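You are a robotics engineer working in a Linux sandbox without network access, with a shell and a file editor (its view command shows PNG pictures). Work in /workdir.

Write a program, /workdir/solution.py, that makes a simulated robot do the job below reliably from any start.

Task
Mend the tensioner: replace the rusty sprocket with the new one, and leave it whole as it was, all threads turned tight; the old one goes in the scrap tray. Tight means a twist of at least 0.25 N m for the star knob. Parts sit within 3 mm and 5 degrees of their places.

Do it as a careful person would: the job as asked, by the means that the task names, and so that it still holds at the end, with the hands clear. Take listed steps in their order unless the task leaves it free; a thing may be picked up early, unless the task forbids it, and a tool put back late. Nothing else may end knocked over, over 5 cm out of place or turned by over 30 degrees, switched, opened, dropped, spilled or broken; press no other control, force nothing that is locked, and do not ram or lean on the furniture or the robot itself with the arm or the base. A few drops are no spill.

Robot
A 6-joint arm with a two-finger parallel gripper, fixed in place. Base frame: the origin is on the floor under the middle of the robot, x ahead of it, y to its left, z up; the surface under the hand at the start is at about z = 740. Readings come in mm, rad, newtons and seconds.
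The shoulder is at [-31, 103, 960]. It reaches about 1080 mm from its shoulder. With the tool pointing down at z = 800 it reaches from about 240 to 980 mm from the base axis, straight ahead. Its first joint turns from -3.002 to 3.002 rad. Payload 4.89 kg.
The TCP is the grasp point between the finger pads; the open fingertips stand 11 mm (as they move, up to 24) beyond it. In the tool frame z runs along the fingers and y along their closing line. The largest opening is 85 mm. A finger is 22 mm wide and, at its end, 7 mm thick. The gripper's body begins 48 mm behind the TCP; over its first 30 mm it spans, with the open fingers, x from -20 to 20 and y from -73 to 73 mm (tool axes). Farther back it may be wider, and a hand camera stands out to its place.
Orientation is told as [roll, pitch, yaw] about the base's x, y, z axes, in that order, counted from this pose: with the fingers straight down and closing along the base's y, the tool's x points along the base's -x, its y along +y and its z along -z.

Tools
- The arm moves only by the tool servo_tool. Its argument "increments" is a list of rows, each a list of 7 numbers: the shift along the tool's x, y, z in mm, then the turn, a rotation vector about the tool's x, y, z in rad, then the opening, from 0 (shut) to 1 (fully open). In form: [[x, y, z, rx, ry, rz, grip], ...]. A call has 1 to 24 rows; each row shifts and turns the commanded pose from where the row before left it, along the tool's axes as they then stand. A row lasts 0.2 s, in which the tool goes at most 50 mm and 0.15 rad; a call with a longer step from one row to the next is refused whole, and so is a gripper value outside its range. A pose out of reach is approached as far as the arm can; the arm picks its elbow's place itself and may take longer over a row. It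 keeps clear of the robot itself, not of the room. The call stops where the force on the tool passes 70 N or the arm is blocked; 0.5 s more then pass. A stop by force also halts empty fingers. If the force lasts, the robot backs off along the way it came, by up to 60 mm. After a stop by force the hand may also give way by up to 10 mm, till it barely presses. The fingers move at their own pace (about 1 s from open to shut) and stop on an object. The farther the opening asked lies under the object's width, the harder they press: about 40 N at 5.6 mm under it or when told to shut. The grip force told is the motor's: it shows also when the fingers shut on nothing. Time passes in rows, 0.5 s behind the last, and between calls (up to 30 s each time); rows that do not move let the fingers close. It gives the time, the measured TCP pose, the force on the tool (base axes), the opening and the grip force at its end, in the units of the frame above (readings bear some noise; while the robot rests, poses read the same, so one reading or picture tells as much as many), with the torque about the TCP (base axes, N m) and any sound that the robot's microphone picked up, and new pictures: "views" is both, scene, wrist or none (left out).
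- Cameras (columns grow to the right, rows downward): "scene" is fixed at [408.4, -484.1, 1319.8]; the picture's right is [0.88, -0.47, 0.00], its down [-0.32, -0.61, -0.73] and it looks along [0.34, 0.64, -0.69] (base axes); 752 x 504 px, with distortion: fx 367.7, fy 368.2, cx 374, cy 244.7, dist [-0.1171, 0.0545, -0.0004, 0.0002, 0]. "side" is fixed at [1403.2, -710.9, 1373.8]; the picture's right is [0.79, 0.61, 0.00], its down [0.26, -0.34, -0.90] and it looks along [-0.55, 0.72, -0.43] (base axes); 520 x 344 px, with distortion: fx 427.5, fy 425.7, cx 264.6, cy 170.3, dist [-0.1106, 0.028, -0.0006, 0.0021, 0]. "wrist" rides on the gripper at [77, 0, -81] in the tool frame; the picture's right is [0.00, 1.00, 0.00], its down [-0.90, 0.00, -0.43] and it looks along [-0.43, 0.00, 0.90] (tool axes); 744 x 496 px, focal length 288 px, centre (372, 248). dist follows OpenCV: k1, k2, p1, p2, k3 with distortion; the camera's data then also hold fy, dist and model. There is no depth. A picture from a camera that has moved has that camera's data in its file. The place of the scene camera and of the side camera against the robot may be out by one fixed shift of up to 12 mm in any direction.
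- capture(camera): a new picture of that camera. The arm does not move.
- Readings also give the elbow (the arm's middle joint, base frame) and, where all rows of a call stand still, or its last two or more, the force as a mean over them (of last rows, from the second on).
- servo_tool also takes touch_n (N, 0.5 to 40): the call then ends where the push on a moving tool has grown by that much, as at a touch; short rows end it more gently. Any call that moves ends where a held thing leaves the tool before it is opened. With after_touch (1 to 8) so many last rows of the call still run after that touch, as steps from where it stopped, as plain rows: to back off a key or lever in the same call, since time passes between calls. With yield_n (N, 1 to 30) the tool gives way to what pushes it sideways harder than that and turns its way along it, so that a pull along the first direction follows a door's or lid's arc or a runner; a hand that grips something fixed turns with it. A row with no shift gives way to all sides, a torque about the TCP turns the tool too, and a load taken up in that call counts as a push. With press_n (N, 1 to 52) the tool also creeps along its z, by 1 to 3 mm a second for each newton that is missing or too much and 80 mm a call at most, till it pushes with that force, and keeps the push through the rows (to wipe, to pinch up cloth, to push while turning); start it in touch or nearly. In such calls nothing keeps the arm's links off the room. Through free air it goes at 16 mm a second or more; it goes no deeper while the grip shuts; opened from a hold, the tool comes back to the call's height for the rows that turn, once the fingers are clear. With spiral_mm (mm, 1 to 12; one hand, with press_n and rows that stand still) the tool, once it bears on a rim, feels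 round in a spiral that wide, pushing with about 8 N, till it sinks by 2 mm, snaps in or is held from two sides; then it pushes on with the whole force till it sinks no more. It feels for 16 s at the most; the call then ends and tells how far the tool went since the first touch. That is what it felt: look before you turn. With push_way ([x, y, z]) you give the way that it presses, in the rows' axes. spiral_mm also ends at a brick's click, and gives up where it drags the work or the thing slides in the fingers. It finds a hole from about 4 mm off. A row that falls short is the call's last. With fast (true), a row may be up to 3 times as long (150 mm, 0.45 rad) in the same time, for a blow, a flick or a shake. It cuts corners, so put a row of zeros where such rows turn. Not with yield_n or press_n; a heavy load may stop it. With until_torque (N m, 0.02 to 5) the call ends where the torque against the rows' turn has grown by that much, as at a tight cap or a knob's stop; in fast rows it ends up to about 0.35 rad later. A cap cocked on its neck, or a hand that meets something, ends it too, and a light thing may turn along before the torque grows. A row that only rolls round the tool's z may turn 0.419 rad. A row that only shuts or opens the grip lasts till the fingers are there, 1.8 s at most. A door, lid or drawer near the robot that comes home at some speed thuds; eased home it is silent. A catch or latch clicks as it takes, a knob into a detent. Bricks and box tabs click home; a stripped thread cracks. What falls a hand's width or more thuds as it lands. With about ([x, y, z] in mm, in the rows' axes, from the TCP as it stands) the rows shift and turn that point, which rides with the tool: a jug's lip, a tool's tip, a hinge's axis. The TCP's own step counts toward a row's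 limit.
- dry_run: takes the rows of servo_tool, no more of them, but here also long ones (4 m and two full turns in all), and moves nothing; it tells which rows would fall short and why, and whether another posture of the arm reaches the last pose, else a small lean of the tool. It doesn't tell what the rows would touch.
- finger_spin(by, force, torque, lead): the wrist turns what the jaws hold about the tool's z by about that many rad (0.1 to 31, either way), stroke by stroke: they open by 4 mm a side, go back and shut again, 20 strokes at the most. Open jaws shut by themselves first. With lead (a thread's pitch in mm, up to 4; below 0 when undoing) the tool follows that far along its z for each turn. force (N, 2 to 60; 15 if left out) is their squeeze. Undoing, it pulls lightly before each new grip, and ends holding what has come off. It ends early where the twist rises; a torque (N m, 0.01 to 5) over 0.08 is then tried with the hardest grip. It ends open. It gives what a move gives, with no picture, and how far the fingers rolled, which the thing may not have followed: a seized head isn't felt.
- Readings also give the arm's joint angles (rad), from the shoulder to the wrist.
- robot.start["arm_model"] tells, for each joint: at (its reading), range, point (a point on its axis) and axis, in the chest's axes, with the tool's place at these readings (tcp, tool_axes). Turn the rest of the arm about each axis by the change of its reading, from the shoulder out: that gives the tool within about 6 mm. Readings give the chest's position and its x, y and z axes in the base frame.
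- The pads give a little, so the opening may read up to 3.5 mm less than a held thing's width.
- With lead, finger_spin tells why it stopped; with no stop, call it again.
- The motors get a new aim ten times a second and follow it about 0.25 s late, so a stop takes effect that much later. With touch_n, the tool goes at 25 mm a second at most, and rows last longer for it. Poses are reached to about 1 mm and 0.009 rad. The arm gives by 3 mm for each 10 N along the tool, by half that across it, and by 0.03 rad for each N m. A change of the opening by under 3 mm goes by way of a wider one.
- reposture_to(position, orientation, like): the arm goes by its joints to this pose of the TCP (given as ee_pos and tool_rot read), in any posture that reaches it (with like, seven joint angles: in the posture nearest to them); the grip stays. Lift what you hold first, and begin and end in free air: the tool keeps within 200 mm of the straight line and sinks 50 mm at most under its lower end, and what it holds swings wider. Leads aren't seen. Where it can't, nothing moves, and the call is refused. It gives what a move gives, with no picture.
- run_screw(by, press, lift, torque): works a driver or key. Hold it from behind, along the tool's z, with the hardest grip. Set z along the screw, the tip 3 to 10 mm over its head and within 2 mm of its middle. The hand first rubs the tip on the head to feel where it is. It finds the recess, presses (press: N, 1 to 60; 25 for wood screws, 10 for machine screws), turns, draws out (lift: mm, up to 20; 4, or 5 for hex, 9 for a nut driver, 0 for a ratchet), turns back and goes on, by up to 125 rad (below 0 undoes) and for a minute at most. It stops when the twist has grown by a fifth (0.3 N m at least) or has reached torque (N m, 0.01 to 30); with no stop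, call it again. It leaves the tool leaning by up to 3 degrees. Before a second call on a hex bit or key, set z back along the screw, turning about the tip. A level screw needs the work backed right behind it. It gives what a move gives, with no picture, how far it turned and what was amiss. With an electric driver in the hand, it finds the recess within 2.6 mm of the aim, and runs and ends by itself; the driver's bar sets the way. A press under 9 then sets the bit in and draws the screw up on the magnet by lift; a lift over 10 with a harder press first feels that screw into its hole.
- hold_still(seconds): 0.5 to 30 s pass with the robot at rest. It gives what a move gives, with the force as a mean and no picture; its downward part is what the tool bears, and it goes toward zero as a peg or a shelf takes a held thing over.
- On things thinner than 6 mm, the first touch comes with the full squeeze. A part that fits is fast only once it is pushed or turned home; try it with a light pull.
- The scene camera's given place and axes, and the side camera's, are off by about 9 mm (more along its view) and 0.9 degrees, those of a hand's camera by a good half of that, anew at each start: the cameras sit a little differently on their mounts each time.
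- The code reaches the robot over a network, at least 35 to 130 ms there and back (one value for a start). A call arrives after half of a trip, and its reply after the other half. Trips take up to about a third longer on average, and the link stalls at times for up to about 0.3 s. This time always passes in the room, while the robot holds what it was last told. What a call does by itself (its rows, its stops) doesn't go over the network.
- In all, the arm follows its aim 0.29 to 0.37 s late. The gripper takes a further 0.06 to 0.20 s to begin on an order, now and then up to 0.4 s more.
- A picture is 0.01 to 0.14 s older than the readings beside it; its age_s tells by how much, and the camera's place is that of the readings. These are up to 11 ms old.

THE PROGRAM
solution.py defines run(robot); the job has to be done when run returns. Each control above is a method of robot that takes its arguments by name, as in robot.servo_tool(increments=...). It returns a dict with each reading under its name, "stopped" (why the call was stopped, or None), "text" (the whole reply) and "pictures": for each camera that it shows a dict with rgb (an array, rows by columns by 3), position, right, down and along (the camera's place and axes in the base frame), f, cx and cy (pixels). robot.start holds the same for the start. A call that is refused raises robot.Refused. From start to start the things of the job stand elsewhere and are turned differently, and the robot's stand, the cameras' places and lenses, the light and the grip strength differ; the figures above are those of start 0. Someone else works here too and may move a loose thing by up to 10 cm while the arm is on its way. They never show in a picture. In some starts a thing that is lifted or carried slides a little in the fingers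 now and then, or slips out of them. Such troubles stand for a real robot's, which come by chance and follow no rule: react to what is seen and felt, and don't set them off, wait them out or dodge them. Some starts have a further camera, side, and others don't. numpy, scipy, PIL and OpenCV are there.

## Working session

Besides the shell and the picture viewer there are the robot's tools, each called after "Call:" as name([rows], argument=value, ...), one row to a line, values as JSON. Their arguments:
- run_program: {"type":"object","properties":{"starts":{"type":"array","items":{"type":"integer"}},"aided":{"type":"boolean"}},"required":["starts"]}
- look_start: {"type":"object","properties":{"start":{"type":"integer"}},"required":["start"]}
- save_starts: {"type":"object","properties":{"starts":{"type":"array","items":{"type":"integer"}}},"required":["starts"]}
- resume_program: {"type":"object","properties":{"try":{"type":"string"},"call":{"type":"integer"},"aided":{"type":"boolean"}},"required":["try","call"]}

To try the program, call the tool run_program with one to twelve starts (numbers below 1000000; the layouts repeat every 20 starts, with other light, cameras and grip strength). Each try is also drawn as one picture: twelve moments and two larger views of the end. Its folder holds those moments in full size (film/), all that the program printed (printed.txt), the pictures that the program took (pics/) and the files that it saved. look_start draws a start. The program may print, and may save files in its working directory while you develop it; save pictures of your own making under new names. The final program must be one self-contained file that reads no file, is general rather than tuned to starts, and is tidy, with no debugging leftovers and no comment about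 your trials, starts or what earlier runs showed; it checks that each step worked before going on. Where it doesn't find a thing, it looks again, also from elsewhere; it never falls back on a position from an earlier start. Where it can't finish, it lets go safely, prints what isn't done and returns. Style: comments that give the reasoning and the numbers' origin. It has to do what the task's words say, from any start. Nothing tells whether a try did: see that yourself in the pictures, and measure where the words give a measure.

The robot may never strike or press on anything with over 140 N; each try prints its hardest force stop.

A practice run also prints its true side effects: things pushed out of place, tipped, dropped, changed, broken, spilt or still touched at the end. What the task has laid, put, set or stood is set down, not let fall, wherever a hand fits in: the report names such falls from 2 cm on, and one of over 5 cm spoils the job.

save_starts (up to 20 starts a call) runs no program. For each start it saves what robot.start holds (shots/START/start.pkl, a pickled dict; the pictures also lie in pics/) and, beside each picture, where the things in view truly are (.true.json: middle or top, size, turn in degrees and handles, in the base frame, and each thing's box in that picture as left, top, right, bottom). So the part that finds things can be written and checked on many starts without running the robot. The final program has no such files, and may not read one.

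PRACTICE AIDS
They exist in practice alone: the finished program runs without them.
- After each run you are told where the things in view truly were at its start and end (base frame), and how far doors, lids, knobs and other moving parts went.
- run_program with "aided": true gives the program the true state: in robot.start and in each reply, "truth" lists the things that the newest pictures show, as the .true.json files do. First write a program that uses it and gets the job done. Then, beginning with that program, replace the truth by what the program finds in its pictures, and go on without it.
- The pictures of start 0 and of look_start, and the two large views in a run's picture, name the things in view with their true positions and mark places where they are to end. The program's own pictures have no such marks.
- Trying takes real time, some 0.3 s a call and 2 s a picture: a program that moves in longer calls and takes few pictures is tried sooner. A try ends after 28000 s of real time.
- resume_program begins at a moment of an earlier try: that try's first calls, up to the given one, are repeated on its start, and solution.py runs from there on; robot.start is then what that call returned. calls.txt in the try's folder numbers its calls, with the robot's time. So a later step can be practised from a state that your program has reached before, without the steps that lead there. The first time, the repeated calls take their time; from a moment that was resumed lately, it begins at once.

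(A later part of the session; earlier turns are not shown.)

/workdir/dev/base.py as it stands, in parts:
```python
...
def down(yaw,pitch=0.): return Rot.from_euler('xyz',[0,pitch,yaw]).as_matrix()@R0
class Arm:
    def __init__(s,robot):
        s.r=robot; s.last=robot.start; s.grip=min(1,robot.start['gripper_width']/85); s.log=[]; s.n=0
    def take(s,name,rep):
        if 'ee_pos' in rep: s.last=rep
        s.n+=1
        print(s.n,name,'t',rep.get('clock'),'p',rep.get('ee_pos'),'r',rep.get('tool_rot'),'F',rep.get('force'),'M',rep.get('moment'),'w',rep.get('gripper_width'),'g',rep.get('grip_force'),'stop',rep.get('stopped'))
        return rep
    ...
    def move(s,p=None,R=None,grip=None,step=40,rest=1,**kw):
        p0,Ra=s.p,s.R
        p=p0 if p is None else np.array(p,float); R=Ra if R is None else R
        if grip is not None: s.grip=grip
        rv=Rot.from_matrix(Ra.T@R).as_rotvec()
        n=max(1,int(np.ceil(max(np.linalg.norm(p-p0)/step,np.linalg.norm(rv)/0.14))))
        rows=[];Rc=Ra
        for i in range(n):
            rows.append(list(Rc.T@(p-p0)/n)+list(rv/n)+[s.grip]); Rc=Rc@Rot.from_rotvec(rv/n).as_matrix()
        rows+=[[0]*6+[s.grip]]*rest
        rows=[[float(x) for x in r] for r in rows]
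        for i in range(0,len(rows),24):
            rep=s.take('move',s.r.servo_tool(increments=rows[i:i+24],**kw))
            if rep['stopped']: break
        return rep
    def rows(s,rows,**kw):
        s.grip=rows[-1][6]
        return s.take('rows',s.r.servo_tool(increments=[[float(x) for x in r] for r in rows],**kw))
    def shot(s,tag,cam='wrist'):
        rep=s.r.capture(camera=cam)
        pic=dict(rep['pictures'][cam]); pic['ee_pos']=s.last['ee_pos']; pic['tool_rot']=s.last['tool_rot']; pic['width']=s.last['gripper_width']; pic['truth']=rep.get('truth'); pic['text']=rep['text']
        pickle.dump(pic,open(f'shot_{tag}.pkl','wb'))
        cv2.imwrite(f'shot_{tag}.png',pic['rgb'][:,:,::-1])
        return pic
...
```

Call:
run_program(starts=[0], aided=true)

```text
start 0: the program ran to its end; ended at 40 s after 29 calls; force stops 0; side effects: none; picture: runs/002_start0/film.png
truly, at the start (base frame, mm): new sprocket middle [813.0, 111.0, 750.0], turned 40.0 degrees; chain guard middle [704.0, 173.0, 793.0], turned -45.0 degrees; star knob middle [721.0, 156.0, 814.0], turned -45.0 degrees; rusty sprocket middle [722.0, 155.0, 776.0], turned -45.0 degrees; scrap top [926.0, -7.0, 744.0], turned -45.0 degrees
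truly, at the end (base frame, mm): new sprocket middle [813.0, 111.0, 750.0], turned 40.0 degrees; chain guard middle [704.0, 173.0, 793.0], turned -45.0 degrees; star knob middle [721.0, 156.0, 814.0], turned -45.0 degrees; rusty sprocket middle [722.0, 155.0, 776.0], turned -45.0 degrees; scrap top [926.0, -7.0, 744.0], turned -45.0 degrees; scrap tray middle [926.0, -7.0, 755.0], turned -45.0 degrees; leaflet middle [863.0, 461.0, 873.0], turned -25.0 degrees
truth', 'pictures']) taken
2 move t 4.8 p [691.7, 125.5, 949.8] r [-0.007, 0.003, 0.784] F [0.6, -0.3, 0.2] M [0.0, -0.07, -0.02] w 85.0 g 0.1 stop None
3 move t 6.5 p [720.6, 156.4, 880.5] r [-0.003, -0.004, 0.792] F [-0.5, -0.2, -0.3] M [-0.01, 0.03, -0.03] w 85.0 g 0.2 stop None
4 move t 7.8 p [721.3, 154.7, 850.2] r [0.005, 0.0, 0.784] F [0.1, -0.6, -0.8] M [-0.01, -0.01, 0.02] w 85.0 g 0.2 stop None
5 move t 11.3 p [723.2, 156.3, 850.5] r [0.006, -0.002, 2.354] F [0.0, 0.5, 0.5] M [0.03, 0.01, 0.03] w 85.0 g 0.0 stop None
6 move t 14.8 p [720.7, 155.6, 850.1] r [-0.005, -0.002, 0.787] F [-0.2, -1.1, 1.2] M [-0.02, 0.0, -0.01] w 85.0 g 0.0 stop None
7 move t 18.1 p [721.1, 155.4, 850.5] r [-0.002, -0.004, -0.784] F [-0.3, 0.5, 0.5] M [0.0, -0.02, -0.06] w 85.0 g 0.1 stop None
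8 move t 21.6 p [721.6, 155.4, 899.7] r [0.005, 0.0, 0.778] F [-0.6, 0.3, 0.0] M [0.02, 0.01, -0.02] w 85.0 g 0.1 stop None
9 move t 23.2 p [671.4, 104.8, 860.0] r [0.005, -0.002, 0.787] F [0.0, -0.1, -0.5] M [0.04, 0.0, -0.03] w 85.0 g 0.1 stop None
10 move t 24.9 p [671.7, 105.2, 800.1] r [-0.009, -0.497, 0.791] F [0.6, 0.5, -0.1] M [0.01, -0.02, -0.02] w 85.0 g 0.0 stop None
11 move t 26.8 p [671.5, 105.0, 899.4] r [0.002, -0.002, 0.785] F [-0.1, -0.5, 0.1] M [0.0, -0.03, 0.01] w 85.0 g 0.1 stop None
12 move t 28.8 p [702.1, 176.1, 930.0] r [0.002, -0.7, 0.789] F [0.8, 0.0, 0.6] M [0.01, -0.01, 0.0] w 85.0 g 0.0 stop None
13 move t 31.0 p [811.9, 111.1, 900.7] r [0.002, 0.001, 0.784] F [0.8, 0.3, -0.6] M [-0.02, 0.01, -0.01] w 85.0 g 0.0 stop None
14 move t 32.6 p [813.1, 110.9, 789.7] r [0.0, 0.001, 0.784] F [1.1, -0.6, -0.4] M [-0.01, -0.02, -0.01] w 85.0 g 0.1 stop None
15 move t 35.3 p [813.1, 111.0, 789.8] r [0.0, 0.001, 0.784] F [0.4, -0.6, -0.2] M [0.02, 0.02, -0.01] w 42.8 g 0.0 stop None
16 move t 38.0 p [813.1, 111.0, 789.8] r [0.0, 0.001, 0.784] F [0.1, -0.1, 0.4] M [0.01, 0.01, -0.02] w 0.0 g 32.0 stop None
clock: 38.0
ee_pos: [813.1, 111.0, 789.8]
tool_rot: [0.0, 0.001, 0.784]
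force: [0.1, -0.1, 0.4]
mean force: [0.18, -0.12, 0.0]
moment: [0.01, 0.01, -0.02]
gripper_width: 0.0
grip_force: 32.0
joint angles: [-0.031, 0.846, 0.0, 1.288, 2.135, 1.571, -0.815]
elbow: [378.0, -4.7, 1240.8]
joints allow a turn about the tool's z of: [3.84, -2.094]
chest position: [-0.0, 0.0, 959.9]
chest axes: [[1.0, 0.0, 0.0], [0.0, 1.0, 0.0], [0.0, 0.0, 1.0]]
17 move t 39.6 p [812.7, 110.1, 899.4] r [-0.007, -0.003, 0.784] F [0.1, 0.3, 0.9] M [-0.03, 0.01, 0.01] w 85.2 g 0.1 stop None
```

```bash
cd /workdir; ls runs/002_start0 runs/002_start0/pics | head -80; head -c 2500 runs/002_start0/printed.txt; cat > dev/mont.py <<'EOF'
import sys
from PIL import Image, ImageDraw
# usage: mont.py out cols scale [crop l,t,r,b | -] files...
out,cols,scale,crop=sys.argv[1],int(sys.argv[2]),float(sys.argv[3]),sys.argv[4]
ims=[]
for f in sys.argv[5:]:
    im=Image.open(f).convert('RGB')
    if crop!='-': im=im.crop(tuple(map(int,crop.split(','))))
    im=im.resize((int(im.width*scale),int(im.height*scale)),Image.LANCZOS)
    ImageDraw.Draw(im).text((3,3),f[-38:],fill=(255,0,255))
    ims.append(im)
w=max(i.width for i in ims);h=max(i.height for i in ims)
W=Image.new('RGB',(w*cols,h*((len(ims)+cols-1)//cols)))
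for i,im in enumerate(ims): W.paste(im,((i%cols)*w,(i//cols)*h))
W.save(out)
EOF
cd runs/002_start0; python3 ../../dev/mont.py ../../v/a.png 2 1 - shot_{a,b,c,d,e,f}.png; python3 ../../dev/mont.py ../../v/b.png 2 1 - shot_{g,h,i,k}.png
```

```text
runs/002_start0:
calls.txt
film
film.png
pics
printed.txt
shot_a.pkl
shot_a.png
shot_b.pkl
shot_b.png
shot_c.pkl
shot_c.png
shot_d.pkl
shot_d.png
shot_e.pkl
shot_e.png
shot_f.pkl
shot_f.png
shot_g.pkl
shot_g.png
shot_h.pkl
shot_h.png
shot_i.pkl
shot_i.png
shot_j.pkl
shot_j.png
shot_k.pkl
shot_k.png
solution.py

runs/002_start0/pics:
000_scene.json
000_scene.png
000_side.json
000_side.png
000_wrist.json
000_wrist.png
002_wrist.json
002_wrist.png
003_wrist.json
003_wrist.png
005_wrist.json
005_wrist.png
008_wrist.json
008_wrist.png
010_wrist.json
010_wrist.png
012_wrist.json
012_wrist.png
016_wrist.json
016_wrist.png
021_wrist.json
021_wrist.png
025_wrist.json
025_wrist.png
029_wrist.json
029_wrist.png
031_wrist.json
031_wrist.png
034_wrist.json
034_wrist.png
[{'name': 'new sprocket', 'centre': [813.0, 111.0, 750.0], 'size': [56.0, 57.0, 20.0], 'yaw': 40.0, 'tilt': 0, 'foot_top_z': [740.0, 760.0]}, {'name': 'chain guard', 'centre': [704.0, 173.0, 793.0], 'size': [120.0, 54.0, 15.0], 'yaw': -45.0, 'tilt': 0, 'foot_top_z': [786.0, 801.0]}, {'name': 'star knob', 'centre': [721.0, 156.0, 814.0], 'size': [40.0, 40.0, 28.0], 'yaw': -45.0, 'tilt': 0, 'foot_top_z': [801.0, 828.0]}, {'name': 'rusty sprocket', 'centre': [722.0, 155.0, 776.0], 'size': [56.0, 57.0, 20.0], 'yaw': -45.0, 'tilt': 0, 'foot_top_z': [766.0, 786.0]}, {'name': 'scrap', 'top': [926.0, -7.0, 744.0], 'size': [124.0, 124.0], 'yaw': -45.0}]
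1 move t 3.0 p [599.3, 149.7, 1009.0] r [0.005, -0.002, 0.784] F [0.3, -0.3, 0.2] M [0.01, -0.02, 0.03] w 85.0 g 0.1 stop None
dict_keys(['stopped', 'text', 'taken', 'truth', 'pictures']) taken
2 move t 4.8 p [691.7, 125.5, 949.8] r [-0.007, 0.003, 0.784] F [0.6, -0.3, 0.2] M [0.0, -0.07, -0.02] w 85.0 g 0.1 stop None
3 move t 6.5 p [720.6, 156.4, 880.5] r [-0.003, -0.004, 0.792] F [-0.5, -0.2, -0.3] M [-0.01, 0.03, -0.03] w 85.0 g 0.2 stop None
4 move t 7.8 p [721.3, 154.7, 850.2] r [0.005, 0.0, 0.784] F [0.1, -0.6, -0.8] M [-0.01, -0.01, 0.02] w 85.0 g 0.2 stop None
5 move t 11.3 p [723.2, 156.3, 850.5] r [0.006, -0.002, 2.354] F [0.0, 0.5, 0.5] M [0.03, 0.01, 0.03] w 85.0 g 0.0 stop None
6 move t 14.8 p [720.7, 155.6, 850.1] r [-0.005, -0.002, 0.787] F [-0.2, -1.1, 1.2] M [-0.02, 0.0, -0.01] w 85.0 g 0.0 stop None
7 move t 18.1 p [721.1, 155.4, 850.5] r [-0.002, -0.004, -0.784] F [-0.3, 0.5, 0.5] M [0.0, -0.02, -0.06] w 85.0 g 0.1 stop None
8 move t 21.6 p [721.6, 155.4, 899.7] r [0.005, 0.0, 0.778] F [-0.6, 0.3, 0.0] M [0.02, 0.01, -0.02] w 85.0 g 0.1 stop None
9 move t 23.2 p [671.4, 104.8, 860.0] r [0.005, -0.002, 0.787] F [0.0, -0.1, -0.5] M [0.04, 0.0, -0.03] w 85.0 g 0.1 stop None
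10 move t 24.9 p [671.7, 105.2, 800.1] r [-0.009, -0.497, 0.791] F [0.6, 0.5, -0.1] M [0.01, -0.02, -0.02] w 85.0 g 0.0 stop None
11 move t 26.8 p [671.5, 105.0, 899.4] r [0.002, -0.002, 0.785] F [-0.1, -0.5, 0.1] M [0.0, -0.03, 0.01] w 85.0 g 0.1 stop None
12 move t 28.8 p [702.1, 176.1, 930.0] r [0.002, -0.7, 0.789] F [0.8, 0.0, 0.6] M [0.01, -0.01, 0.0] w 85.0 g 0.0 stop None
13 move t 31.0 p [811.9, 111.1, 900.7] r [0.002, 0.001, 0.784] F [0.8, 0.3, -0.6] M [-0.02, 0.01, -0.01] w 85.0 g 0.0 stop None
14 move t 32.6 p [813.1, 110.9, 789.7] r [0.0, 0.001, 0.784] F [1.1, -0.6, -0.4] M [-0.01, -0.02, -0.01] w 85.0 g 0.1 stop None
```

View /workdir/v/a.png

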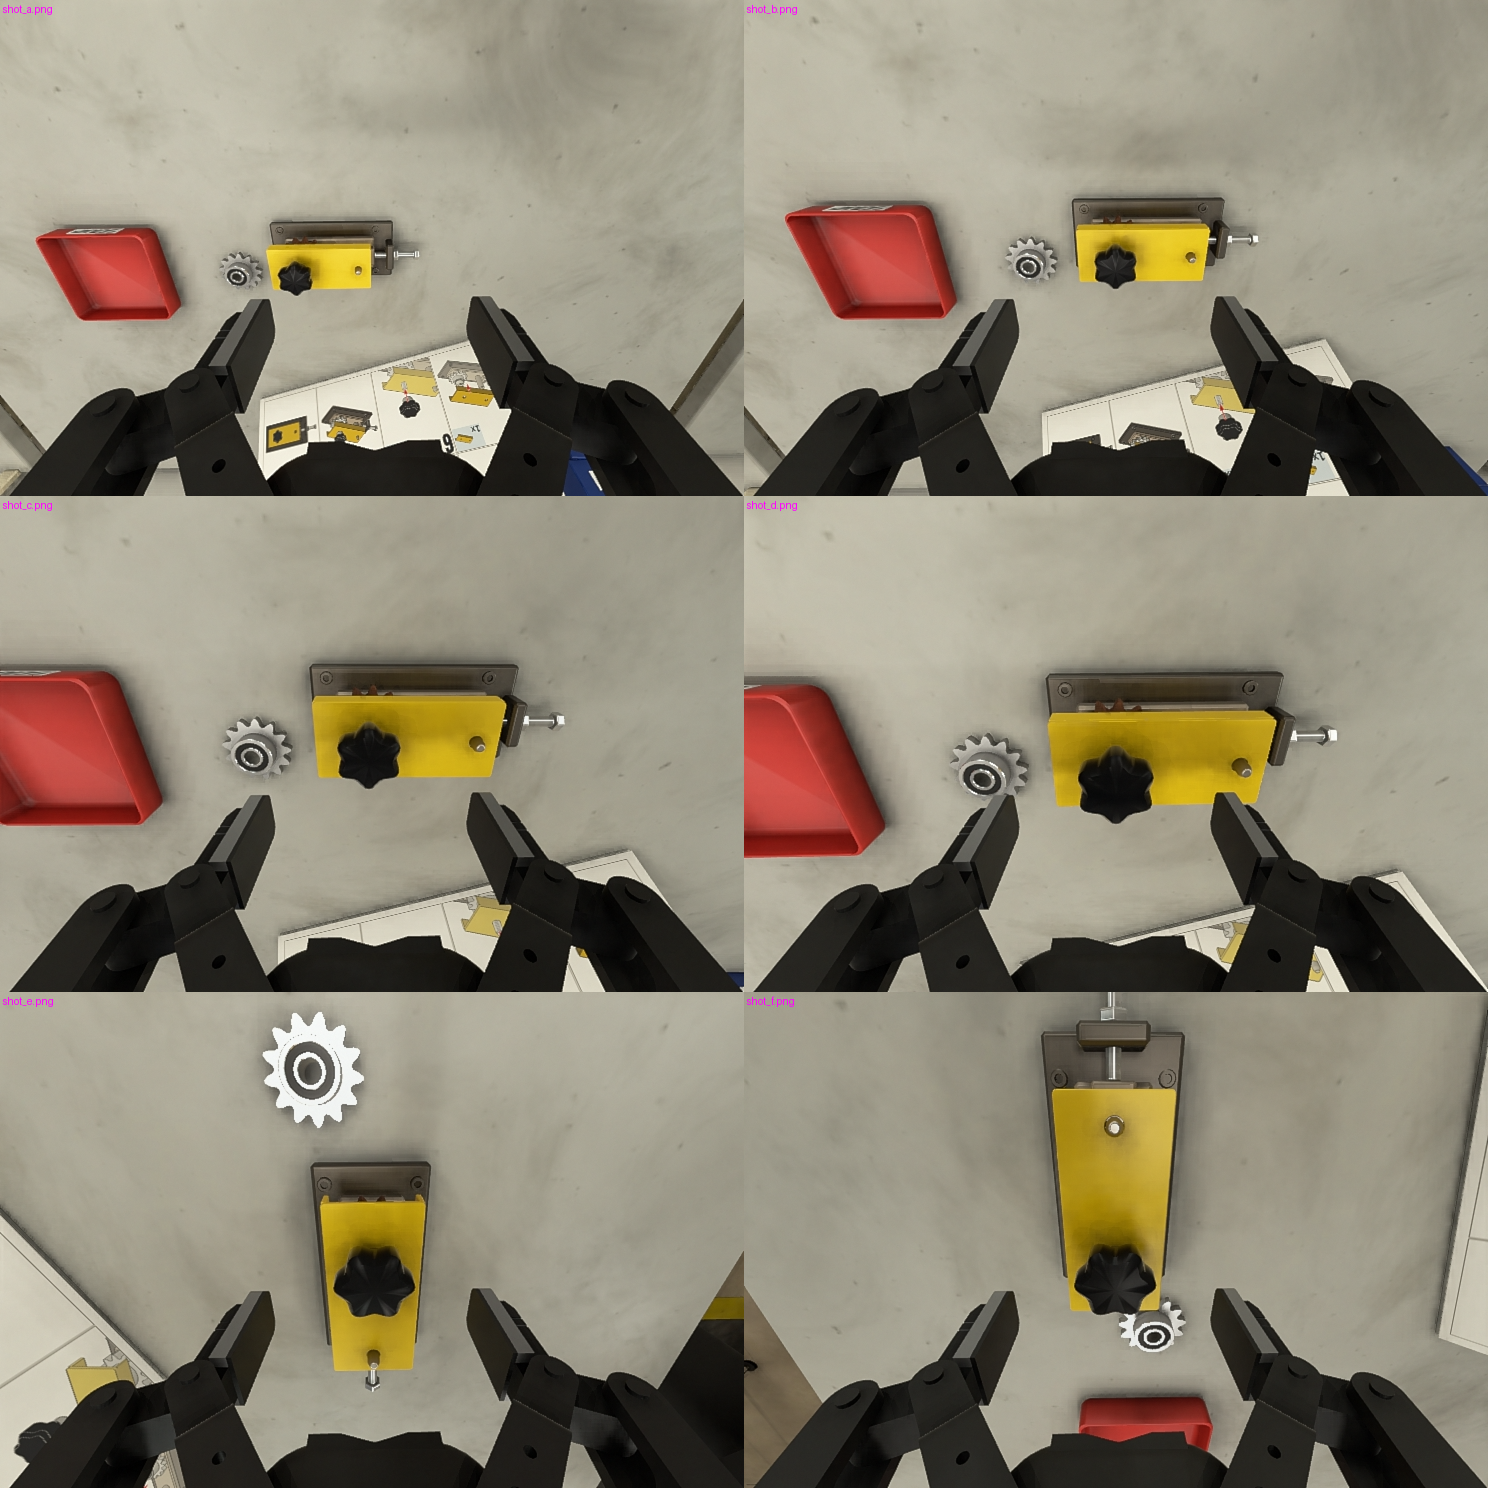

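View /workdir/v/b.png

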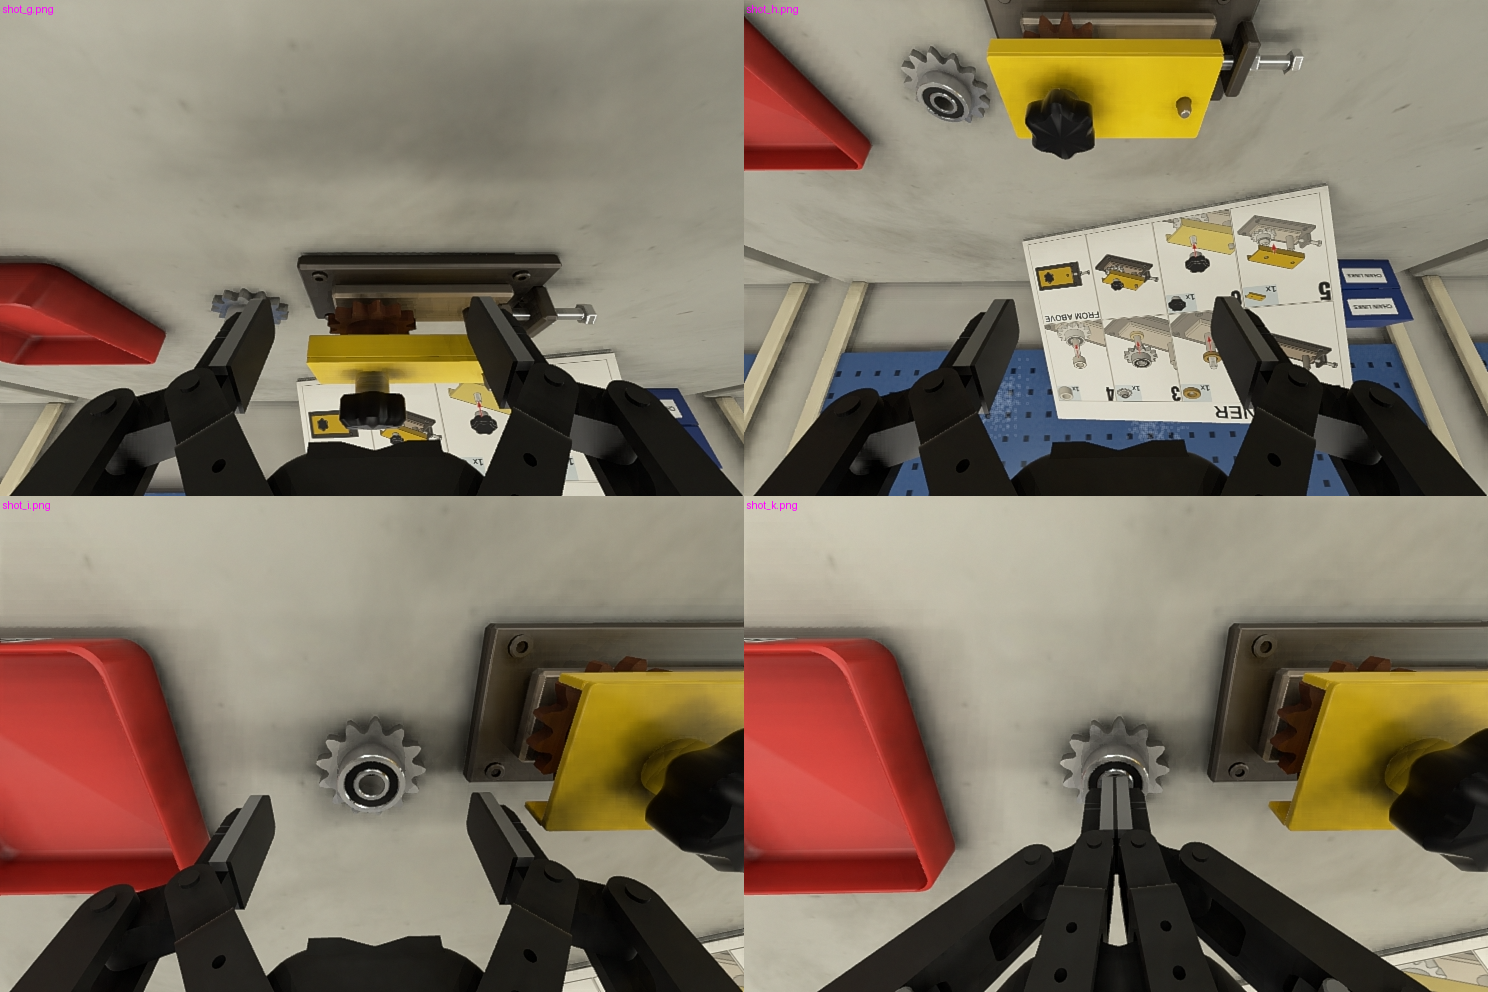

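```bash
cd /workdir; cat > dev/e2.py <<'EOF'
def run(robot):
    a=Arm(robot)
    K=np.array([721.4,155.6,828.]); yaw=np.radians(45)
    a.move([K[0],K[1],900],down(yaw))
    for i in range(4): a.move([K[0],K[1],900],down(yaw))
    print('small steps')
    for d in [0.3,0.3,0.3,1,1,-1,-1,3,3,-3,-3,10,-10]:
        a.rows([[d,0,0,0,0,0,1],[0,0,0,0,0,0,1]])
    for d in [10,10,-10,-10]:
        a.rows([[0,0,d,0,0,0,1],[0,0,0,0,0,0,1]])
    a.move([K[0],K[1],860],down(yaw),grip=0.65)
    a.move([K[0],K[1],834],down(yaw),step=10)
    a.move([K[0],K[1],834],down(yaw),step=10)
    a.shot('a')
    for i in range(3):
        rep=a.take('spin',robot.finger_spin(by=-31,force=20,torque=1.0,lead=-1.25)); print(rep['text']); print({k:v for k,v in rep.items() if k not in('text','pictures')})
        a.shot('b%d'%i)
        if rep['grip_force']>3: break
EOF
cat dev/base.py dev/e2.py > solution.py
```

```text
(no output)
```

Call:
run_program(starts=[0], aided=true)

```text
start 0: the program ran to its end; ended at 236 s after 32 calls; force stops 0; side effects: ct knob is still touched; picture: runs/003_start0/film.png
truly, at the start (base frame, mm): new sprocket middle [813.0, 111.0, 750.0], turned 40.0 degrees; chain guard middle [704.0, 173.0, 793.0], turned -45.0 degrees; star knob middle [721.0, 156.0, 814.0], turned -45.0 degrees; rusty sprocket middle [722.0, 155.0, 776.0], turned -45.0 degrees; scrap top [926.0, -7.0, 744.0], turned -45.0 degrees
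truly, at the end (base frame, mm): new sprocket middle [813.0, 111.0, 750.0], turned 40.0 degrees; chain guard middle [704.0, 173.0, 793.0], turned -45.0 degrees; star knob middle [721.0, 156.0, 828.0], turned 63.0 degrees; rusty sprocket middle [722.0, 155.0, 776.0], turned -45.0 degrees; scrap top [926.0, -7.0, 744.0], turned -45.0 degrees; scrap tray middle [926.0, -7.0, 755.0], turned -45.0 degrees; leaflet middle [863.0, 461.0, 873.0], turned -25.0 degrees
.0], 'size': [56.0, 57.0, 20.0], 'yaw': -45.0, 'tilt': 0, 'foot_top_z': [766.0, 786.0]}, {'name': 'scrap', 'top': [926.0, -7.0, 744.0], 'size': [124.0, 124.0], 'yaw': -45.0}, {'name': 'scrap tray', 'centre': [926.0, -7.0, 755.0], 'size': [130.0, 130.0, 30.0], 'yaw': -45.0, 'tilt': 0, 'foot_top_z': [740.0, 770.0]}, {'name': 'leaflet', 'centre': [863.0, 461.0, 873.0], 'size': [420.0, 193.0, 265.0], 'yaw': -25.0, 'tilt': 0, 'foot_top_z': [740.0, 1005.0]}]}
28 spin t 235.4 p [721.0, 155.3, 853.1] r [-0.012, 0.005, 2.7] F [-0.5, 0.1, 0.0] M [0.02, -0.02, -0.02] w 39.5 g 39.0 stop it has come off its thread and is still held
clock: 235.4
ee_pos: [721.0, 155.3, 853.1]
tool_rot: [-0.012, 0.005, 2.7]
force: [-0.5, 0.1, 0.0]
moment: [0.02, -0.02, -0.02]
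gripper_width: 39.5
grip_force: 39.0
joint angles: [0.03, 0.592, 0.0, 1.569, 2.173, 1.564, -2.67]
elbow: [296.5, 14.3, 1317.6]
chest position: [-0.0, 0.0, 959.9]
chest axes: [[1.0, 0.0, 0.0], [0.0, 1.0, 0.0], [0.0, 0.0, 1.0]]
fingers rolled: -12.566
strokes: 5
stopped: it has come off its thread and is still held
{'stopped': 'it has come off its thread and is still held', 'clock': 235.4, 'ee_pos': [721.0, 155.3, 853.1], 'tool_rot': [-0.012, 0.005, 2.7], 'force': [-0.5, 0.1, 0.0], 'moment': [0.02, -0.02, -0.02], 'gripper_width': 39.5, 'grip_force': 39.0, 'joint angles': [0.03, 0.592, 0.0, 1.569, 2.173, 1.564, -2.67], 'elbow': [296.5, 14.3, 1317.6], 'chest position': [-0.0, 0.0, 959.9], 'chest axes': [[1.0, 0.0, 0.0], [0.0, 1.0, 0.0], [0.0, 0.0, 1.0]], 'fingers rolled': -12.566, 'strokes': 5, 'truth': [{'name': 'new sprocket', 'centre': [813.0, 111.0, 750.0], 'size': [56.0, 57.0, 20.0], 'yaw': 40.0, 'tilt': 0, 'foot_top_z': [740.0, 760.0]}, {'name': 'chain guard', 'centre': [704.0, 173.0, 793.0], 'size': [120.0, 54.0, 15.0], 'yaw': -45.0, 'tilt': 0, 'foot_top_z': [786.0, 801.0]}, {'name': 'star knob', 'centre': [721.0, 156.0, 828.0], 'size': [40.0, 40.0, 28.0], 'yaw': 63.0, 'tilt': 0, 'foot_top_z': [814.0, 842.0]}, {'name': 'rusty sprocket', 'centre': [722.0, 155.0, 776.0], 'size': [56.0, 57.0, 20.0], 'yaw': -45.0, 'tilt': 0, 'foot_top_z': [766.0, 786.0]}, {'name': 'scrap', 'top': [926.0, -7.0, 744.0], 'size': [124.0, 124.0], 'yaw': -45.0}, {'name': 'scrap tray', 'centre': [926.0, -7.0, 755.0], 'size': [130.0, 130.0, 30.0], 'yaw': -45.0, 'tilt': 0, 'foot_top_z': [740.0, 770.0]}, {'name': 'leaflet', 'centre': [863.0, 461.0, 873.0], 'size': [420.0, 193.0, 265.0], 'yaw': -25.0, 'tilt': 0, 'foot_top_z': [740.0, 1005.0]}]}
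```

```bash
cd /workdir; d=$(ls -d runs/* | tail -1); cat $d/printed.txt | cut -c1-900; cat $d/calls.txt | tail -8 | cut -c1-200
```

```text
1 move t 3.6 p [721.4, 154.7, 900.8] r [-0.003, 0.0, 0.785] F [0.3, -0.3, 0.2] M [0.01, -0.02, 0.03] w 85.0 g 0.1 stop None
2 move t 4.8 p [721.3, 155.8, 899.8] r [-0.004, 0.0, 0.784] F [-0.4, 0.3, 0.5] M [0.03, -0.03, 0.0] w 85.0 g 0.1 stop None
3 move t 5.9 p [721.3, 155.6, 899.8] r [0.005, 0.003, 0.783] F [0.2, -0.4, -0.7] M [0.01, -0.02, 0.02] w 85.0 g 0.1 stop None
4 move t 7.1 p [721.4, 155.7, 899.8] r [0.005, 0.003, 0.783] F [-0.1, 0.3, 0.2] M [-0.02, -0.02, -0.02] w 85.0 g 0.0 stop None
5 move t 8.3 p [721.2, 155.6, 899.8] r [0.0, -0.009, 0.793] F [-0.6, -1.0, 0.4] M [0.01, 0.01, 0.01] w 85.0 g 0.0 stop None
small steps
6 rows t 9.4 p [721.2, 155.6, 899.9] r [0.0, -0.009, 0.793] F [-0.8, 0.1, -0.4] M [0.0, 0.01, 0.01] w 85.0 g 0.1 stop None
7 rows t 10.6 p [721.2, 155.6, 899.9] r [0.0, -0.009, 0.793] F [0.1, -0.6, -0.7] M [-0.01, -0.01, 0.02] w 85.0 g 0.2 stop None
8 rows t 11.8 p [721.2, 155.6, 899.9] r [0.0, -0.009, 0.793] F [0.5, -0.7, -0.3] M [-0.02, 0.02, -0.02] w 85.0 g 0.0 stop None
9 rows t 12.9 p [720.7, 154.8, 899.9] r [0.0, -0.009, 0.793] F [0.0, -0.3, 0.9] M [0.0, -0.02, 0.0] w 85.0 g 0.1 stop None
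10 rows t 14.1 p [720.0, 153.3, 899.9] r [0.0, -0.009, 0.793] F [0.5, -0.5, -0.4] M [0.01, 0.02, -0.03] w 85.0 g 0.0 stop None
11 rows t 15.2 p [720.1, 154.3, 899.8] r [0.0, -0.009, 0.793] F [0.0, -0.2, -1.1] M [0.05, -0.02, 0.0] w 85.0 g 0.0 stop None
12 rows t 16.4 p [720.9, 155.1, 899.8] r [0.0, -0.009, 0.793] F [-0.1, -0.3, 0.5] M [0.02, 0.0, -0.02] w 85.0 g 0.2 stop None
13 rows t 17.6 p [719.3, 152.4, 899.8] r [0.0, -0.009, 0.793] F [-0.2, 0.2, 0.1] M [0.0, -0.02, -0.01] w 85.0 g 0.0 stop None
14 rows t 18.7 p [717.2, 150.9, 899.9] r [0.0, -0.009, 0.793] F [0.5, 0.2, -0.5] M [-0.01, -0.01, -0.02] w 85.0 g 0.0 stop None
15 rows t 19.9 p [719.1, 152.3, 899.9] r [0.0, -0.009, 0.793] F [0.0, -0.1, -0.5] M [0.04, 0.0, -0.03] w 85.0 g 0.1 stop None
16 rows t 21.0 p [720.7, 155.0, 899.9] r [0.0, -0.009, 0.793] F [0.0, 0.8, 0.2] M [0.02, 0.02, 0.0] w 85.0 g 0.0 stop None
17 rows t 22.2 p [713.6, 148.0, 900.0] r [0.0, -0.009, 0.793] F [-0.1, 0.8, 0.1] M [0.02, 0.03, 0.02] w 85.0 g 0.1 stop None
18 rows t 23.4 p [720.8, 155.1, 899.8] r [0.0, -0.007, 0.793] F [-0.5, 0.1, 0.0] M [-0.03, 0.01, -0.02] w 85.0 g 0.1 stop None
19 rows t 24.5 p [720.7, 155.0, 890.1] r [0.0, -0.009, 0.793] F [-0.3, -0.1, 0.8] M [0.0, 0.02, 0.01] w 85.0 g 0.0 stop None
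20 rows t 25.7 p [720.5, 154.8, 879.4] r [0.0, -0.009, 0.793] F [-0.7, -0.2, 0.1] M [0.03, 0.01, -0.01] w 85.0 g 0.2 stop None
21 rows t 26.8 p [720.6, 155.3, 889.8] r [0.0, -0.009, 0.793] F [-0.6, -0.5, 0.3] M [-0.01, 0.0, 0.02] w 85.0 g 0.1 stop None
22 rows t 28.0 p [720.6, 155.3, 899.7] r [0.0, -0.009, 0.793] F [-0.5, -0.2, -0.6] M [-0.01, -0.01, 0.0] w 85.0 g 0.0 stop None
23 move t 29.2 p [720.9, 155.3, 860.6] r [-0.001, 0.0, 0.783] F [-0.2, 0.3, 0.6] M [0.0, 0.02, 0.02] w 55.1 g 0.0 stop None
24 move t 30.7 p [722.0, 155.7, 833.6] r [-0.001, 0.0, 0.783] F [0.4, 0.9, -0.6] M [0.0, 0.01, 0.01] w 55.1 g 0.1 stop None
25 move t 31.9 p [722.1, 155.7, 833.8] r [-0.003, 0.0, 0.783] F [1.0, 0.6, 0.1] M [0.02, 0.02, 0.01] w 55.1 g 0.0 stop None
26 spin t 103.1 p [720.9, 155.6, 838.8] r [-0.014, 0.0, 2.704] F [0.0, 0.1, 0.3] M [-0.02, -0.01, 0.01] w 57.7 g 0.1 stop None
clock: 103.1
ee_pos: [720.9, 155.6, 838.8]
tool_rot: [-0.014, 0.0, 2.704]
force: [0.0, 0.1, 0.3]
mean force: [-0.06, 0.14, 0.01]
moment: [-0.02, -0.01, 0.01]
gripper_width: 57.7
grip_force: 0.1
joint angles: [0.028, 0.613, 0.0, 1.578, 2.196, 1.559, -2.676]
elbow: [305.0, 14.5, 1308.3]
chest position: [-0.0, 0.0, 959.9]
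chest axes: [[1.0, 0.0, 0.0], [0.0, 1.0, 0.0], [0.0, 0.0, 1.0]]
fingers rolled: -14.486
strokes: 6
{'stopped': None, 'clock': 103.1, 'ee_pos': [720.9, 155.6, 838.8], 'tool_rot': [-0.014, 0.0, 2.704], 'force': [0.0, 0.1, 0.3], 'mean force': [-0.06, 0.14, 0.01], 'moment': [-0.02, -0.01, 0.01], 'gripper_width': 57.7, 'grip_force': 0.1, 'joint angles': [0.028, 0.613, 0.0, 1.578, 2.196, 1.559, -2.676], 'elbow': [305.0, 14.5, 1308.3], 'chest position': [-0.0, 0.0, 959.9], 'chest axes': [[1.0, 0.0, 0.0], [0.0, 1.0, 0.0], [0.0, 0.0, 1.0]], 'fingers rolled': -14.486, 'strokes': 6, 'truth': [{'name': 'new sprocket', 'centre': [813.0, 111.0, 750.0], 'size': [56.0, 57.0, 20.0], 'yaw': 40.0, 'tilt': 0, 'foot_top_z': [740.0, 760.0]}, {'name': 'chain guard', 'centre': [704.0, 173.0, 793.0], 'size': [120.0, 54.0, 15.0], 'yaw': -45.0, 'tilt': 0, 'foot_top_z': [786.0, 801.0]}, {'name': 'star knob', 'centre': [721.0, 156.0, 818.0], 'size': [40.0, 40.0, 28.0], 'yaw': 64.0, 'tilt': 0, 'foot_top_z': [804.0
27 spin t 171.5 p [721.3, 155.8, 843.6] r [0.004, -0.002, 2.707] F [-0.3, -0.2, -0.5] M [0.01, 0.0, -0.02] w 57.7 g 0.0 stop None
clock: 171.5
ee_pos: [721.3, 155.8, 843.6]
tool_rot: [0.004, -0.002, 2.707]
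force: [-0.3, -0.2, -0.5]
mean force: [0.12, -0.07, -0.09]
moment: [0.01, 0.0, -0.02]
gripper_width: 57.7
grip_force: 0.0
joint angles: [0.033, 0.611, 0.0, 1.562, 2.169, 1.573, -2.674]
elbow: [303.5, 14.7, 1310.1]
chest position: [-0.0, 0.0, 959.9]
chest axes: [[1.0, 0.0, 0.0], [0.0, 1.0, 0.0], [0.0, 0.0, 1.0]]
fingers rolled: -12.566
strokes: 5
{'stopped': None, 'clock': 171.5, 'ee_pos': [721.3, 155.8, 843.6], 'tool_rot': [0.004, -0.002, 2.707], 'force': [-0.3, -0.2, -0.5], 'mean force': [0.12, -0.07, -0.09], 'moment': [0.01, 0.0, -0.02], 'gripper_width': 57.7, 'grip_force': 0.0, 'joint angles': [0.033, 0.611, 0.0, 1.562, 2.169, 1.573, -2.674], 'elbow': [303.5, 14.7, 1310.1], 'chest position': [-0.0, 0.0, 959.9], 'chest axes': [[1.0, 0.0, 0.0], [0.0, 1.0, 0.0], [0.0, 0.0, 1.0]], 'fingers rolled': -12.566, 'strokes': 5, 'truth': [{'name': 'new sprocket', 'centre': [813.0, 111.0, 750.0], 'size': [56.0, 57.0, 20.0], 'yaw': 40.0, 'tilt': 0, 'foot_top_z': [740.0, 760.0]}, {'name': 'chain guard', 'centre': [704.0, 173.0, 793.0], 'size': [120.0, 54.0, 15.0], 'yaw': -45.0, 'tilt': 0, 'foot_top_z': [786.0, 801.0]}, {'name': 'star knob', 'centre': [721.0, 156.0, 821.0], 'size': [40.0, 40.0, 28.0], 'yaw': 64.0, 'tilt': 0, 'foot_top_z': [8
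28 spin t 235.4 p [721.0, 155.3, 853.1] r [-0.012, 0.005, 2.7] F [-0.5, 0.1, 0.0] M [0.02, -0.02, -0.02] w 39.5 g 39.0 stop it has come off its thread and is still held
clock: 235.4
ee_pos: [721.0, 155.3, 853.1]
tool_rot: [-0.012, 0.005, 2.7]
force: [-0.5, 0.1, 0.0]
moment: [0.02, -0.02, -0.02]
gripper_width: 39.5
grip_force: 39.0
joint angles: [0.03, 0.592, 0.0, 1.569, 2.173, 1.564, -2.67]
elbow: [296.5, 14.3, 1317.6]
chest position: [-0.0, 0.0, 959.9]
chest axes: [[1.0, 0.0, 0.0], [0.0, 1.0, 0.0], [0.0, 0.0, 1.0]]
fingers rolled: -12.566
strokes: 5
stopped: it has come off its thread and is still held
{'stopped': 'it has come off its thread and is still held', 'clock': 235.4, 'ee_pos': [721.0, 155.3, 853.1], 'tool_rot': [-0.012, 0.005, 2.7], 'force': [-0.5, 0.1, 0.0], 'moment': [0.02, -0.02, -0.02], 'gripper_width': 39.5, 'grip_force': 39.0, 'joint angles': [0.03, 0.592, 0.0, 1.569, 2.173, 1.564, -2.67], 'elbow': [296.5, 14.3, 1317.6], 'chest position': [-0.0, 0.0, 959.9], 'chest axes': [[1.0, 0.0, 0.0], [0.0, 1.0, 0.0], [0.0, 0.0, 1.0]], 'fingers rolled': -12.566, 'strokes': 5, 'truth': [{'name': 'new sprocket', 'centre': [813.0, 111.0, 750.0], 'size': [56.0, 57.0, 20.0], 'yaw': 40.0, 'tilt': 0, 'foot_top_z': [740.0, 760.0]}, {'name': 'chain guard', 'centre': [704.0, 173.0, 793.0], 'size': [120.0, 54.0, 15.0], 'yaw': -45.0, 'tilt': 0, 'foot_top_z': [786.0, 801.0]}, {'name': 'star knob', 'centre': [721.0, 156.0, 828.0], 'size': [40.0, 40.0, 28.0], 'yaw': 63.0, 'tilt': 0, 'foot_top_z':
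25 31.9 s servo_tool
26 32.0 s capture
27 103.1 s finger_spin
28 103.2 s capture
29 171.5 s finger_spin
30 171.6 s capture
31 235.4 s finger_spin
32 235.5 s capture
```

```bash
cd /workdir; python3 - <<'EOF'
s=open('dev/base.py').read()
s=s.replace("s.log=[]; s.n=0","s.log=[]; s.n=0; s.cp=s.p; s.cR=s.R")
s=s.replace("p0,Ra=s.p,s.R\n","p0,Ra=s.cp,s.cR\n")
s=s.replace("            if rep['stopped']: break\n        return rep","            if rep['stopped']: break\n        s.cp,s.cR=p,R\n        if rep['stopped']: s.sync()\n        return rep\n    def sync(s): s.cp,s.cR=s.p,s.R")
open('dev/base.py','w').write(s)
EOF
cat > dev/e3.py <<'EOF'
def run(robot):
    a=Arm(robot) if 'ee_pos' in robot.start else None
    K=np.array([721.4,155.6,828.]); yaw=np.radians(45)
    u=np.array([1,-1,0])/2**.5; v=np.array([1,1,0])/2**.5
    a.grip=0
    a.move(a.p+[0,0,40]); a.shot('k0')
    a.move([K[0],K[1],890],down(yaw)); a.shot('k1')
    P=K-130*v+40*u
    a.move([P[0],P[1],890],down(yaw)); a.shot('k2')
    a.move([P[0],P[1],790],down(yaw)); 
    r=a.move([P[0],P[1],770],down(yaw),step=2,touch_n=3); print(r['text']); a.shot('k3')
    a.move(grip=0.7,rest=4); a.shot('k4')
    a.move([P[0],P[1],810],down(yaw),grip=1); a.shot('k5')
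    a.move([P[0],P[1],880],down(yaw),grip=1); 
    a.move([K[0],K[1],850],down(yaw)); a.shot('g0')
    G=K-25*u
    a.move([G[0],G[1],850],down(yaw+np.pi/2)); a.shot('g1')
    a.move([G[0],G[1],850],down(yaw)); 
    a.move([G[0],G[1],850],down(yaw-np.pi/2)); a.shot('g2')
    a.move([G[0],G[1],808],down(yaw-np.pi/2),step=10); a.shot('g3')
    a.move(grip=0.55,rest=6); a.shot('g4')
    a.move([G[0],G[1],840],step=4); a.shot('g5')
    a.move([G[0],G[1],880]); a.shot('g6')
    P=G-130*v-50*u
    a.move([P[0],P[1],880]);
    a.move([P[0],P[1],775]);
    r=a.move([P[0],P[1],755],step=2,touch_n=3); print(r['text']); a.shot('g7')
    a.move(grip=1,rest=4); a.shot('g8')
    a.move([P[0],P[1],800]); a.shot('g9')
    a.move([P[0],P[1],880]);
    a.move([K[0],K[1],850]); a.shot('s0')
    a.move([K[0],K[1],850],down(yaw)); a.shot('s1')
    a.move([K[0],K[1],820],down(yaw)); a.shot('s2')
    a.move([K[0]-20,K[1]-20,810],down(yaw,-0.6)); a.shot('s3')
    a.move([K[0],K[1],850],down(yaw)); print(robot.capture(camera='wrist')['truth'])
    a.move([K[0],K[1],850],down(yaw))
EOF
cat dev/base.py dev/e3.py > solution.py
```

```text
(no output)
```

Call:
resume_program(try="003_start0", call=31, aided=true)

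```text
start 0: the program ran to its end; ended at 298 s after 49 calls; force stops 0; side effects: none; picture: runs/004_start0/film.png
truly, at the start (base frame, mm): new sprocket middle [813.0, 111.0, 750.0], turned 40.0 degrees; chain guard middle [704.0, 173.0, 793.0], turned -45.0 degrees; star knob middle [721.0, 156.0, 814.0], turned -45.0 degrees; rusty sprocket middle [722.0, 155.0, 776.0], turned -45.0 degrees; scrap top [926.0, -7.0, 744.0], turned -45.0 degrees
truly, at the end (base frame, mm): new sprocket middle [813.0, 111.0, 750.0], turned 40.0 degrees; spacer collar middle [721.0, 156.0, 792.0], turned -45.0 degrees; chain guard middle [576.0, 118.0, 747.0], turned -45.0 degrees; star knob middle [658.0, 36.0, 754.0], turned -46.0 degrees; rusty sprocket middle [722.0, 155.0, 776.0], turned -45.0 degrees; scrap top [926.0, -7.0, 744.0], turned -45.0 degrees; scrap tray middle [926.0, -7.0, 755.0], turned -45.0 degrees; leaflet middle [863.0, 461.0, 873.0], turned -25.0 degrees
 [2.269, -3.665]
chest position: [-0.0, 0.0, 959.9]
chest axes: [[1.0, 0.0, 0.0], [0.0, 1.0, 0.0], [0.0, 0.0, 1.0]]
stopped in row 9: the force on the tool changed by as much as was asked; the commanded pose now lies on the row's line, as far along as the tool got
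20 move t 283.0 p [576.3, 117.1, 762.1] r [0.002, -0.005, -0.791] F [-0.3, -0.2, 0.4] M [-0.01, 0.03, -0.02] w 85.2 g 0.1 stop None
21 move t 284.2 p [576.5, 115.6, 799.7] r [0.002, -0.004, -0.792] F [0.1, 1.5, -0.9] M [0.0, 0.01, -0.01] w 85.2 g 0.1 stop None
22 move t 285.7 p [576.4, 116.0, 879.9] r [0.002, -0.005, -0.79] F [0.2, -0.1, -0.1] M [0.0, 0.03, 0.0] w 85.2 g 0.0 stop None
23 move t 287.5 p [721.3, 156.4, 849.9] r [0.0, -0.003, -0.79] F [-0.1, -0.1, -0.3] M [0.01, 0.02, 0.01] w 85.2 g 0.0 stop None
24 move t 291.0 p [720.5, 155.4, 849.7] r [0.0, 0.003, 0.791] F [-1.3, -0.1, -0.9] M [-0.03, 0.04, 0.01] w 85.2 g 0.1 stop None
25 move t 292.3 p [721.4, 156.4, 820.8] r [0.0, 0.003, 0.789] F [0.4, -0.3, 0.1] M [0.0, 0.01, 0.04] w 85.2 g 0.0 stop None
26 move t 294.4 p [701.5, 136.1, 809.7] r [0.007, -0.599, 0.785] F [0.3, 0.1, 0.0] M [0.02, 0.01, -0.01] w 85.2 g 0.1 stop None
27 move t 296.4 p [720.8, 155.9, 849.6] r [0.006, -0.002, 0.786] F [0.0, -1.1, -0.5] M [0.02, -0.03, 0.01] w 85.2 g 0.2 stop None
[{'name': 'new sprocket', 'centre': [813.0, 111.0, 750.0], 'size': [56.0, 57.0, 20.0], 'yaw': 40.0, 'tilt': 0, 'foot_top_z': [740.0, 760.0]}, {'name': 'spacer collar', 'centre': [721.0, 156.0, 792.0], 'size': [22.0, 21.0, 12.0], 'yaw': -45.0, 'tilt': 0, 'foot_top_z': [786.0, 798.0]}, {'name': 'chain guard', 'centre': [576.0, 118.0, 747.0], 'size': [120.0, 54.0, 15.0], 'yaw': -45.0, 'tilt': 0, 'foot_top_z': [740.0, 755.0]}, {'name': 'star knob', 'centre': [658.0, 36.0, 754.0], 'size': [40.0, 40.0, 28.0], 'yaw': -46.0, 'tilt': 0, 'foot_top_z': [740.0, 767.0]}, {'name': 'rusty sprocket', 'centre': [722.0, 155.0, 776.0], 'size': [56.0, 57.0, 20.0], 'yaw': -45.0, 'tilt': 0, 'foot_top_z': [766.0, 786.0]}, {'name': 'scrap', 'top': [926.0, -7.0, 744.0], 'size': [124.0, 124.0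], 'yaw': -45.0}, {'name': 'scrap tray', 'centre': [926.0, -7.0, 755.0], 'size': [130.0, 130.0, 30.0], 'yaw': -45.0, 'tilt': 0, 'foot_top_z': [740.0, 770.0]}, {'name': 'leaflet', 'centre': [863.0, 461.0, 873.0], 'size': [420.0, 193.0, 265.0], 'yaw': -25.0, 'tilt': 0, 'foot_top_z': [740.0, 1005.0]}]
28 move t 297.7 p [720.9, 155.7, 849.5] r [0.006, -0.002, 0.786] F [-0.6, -0.5, 0.2] M [-0.01, -0.05, -0.04] w 85.2 g 0.1 stop None
```

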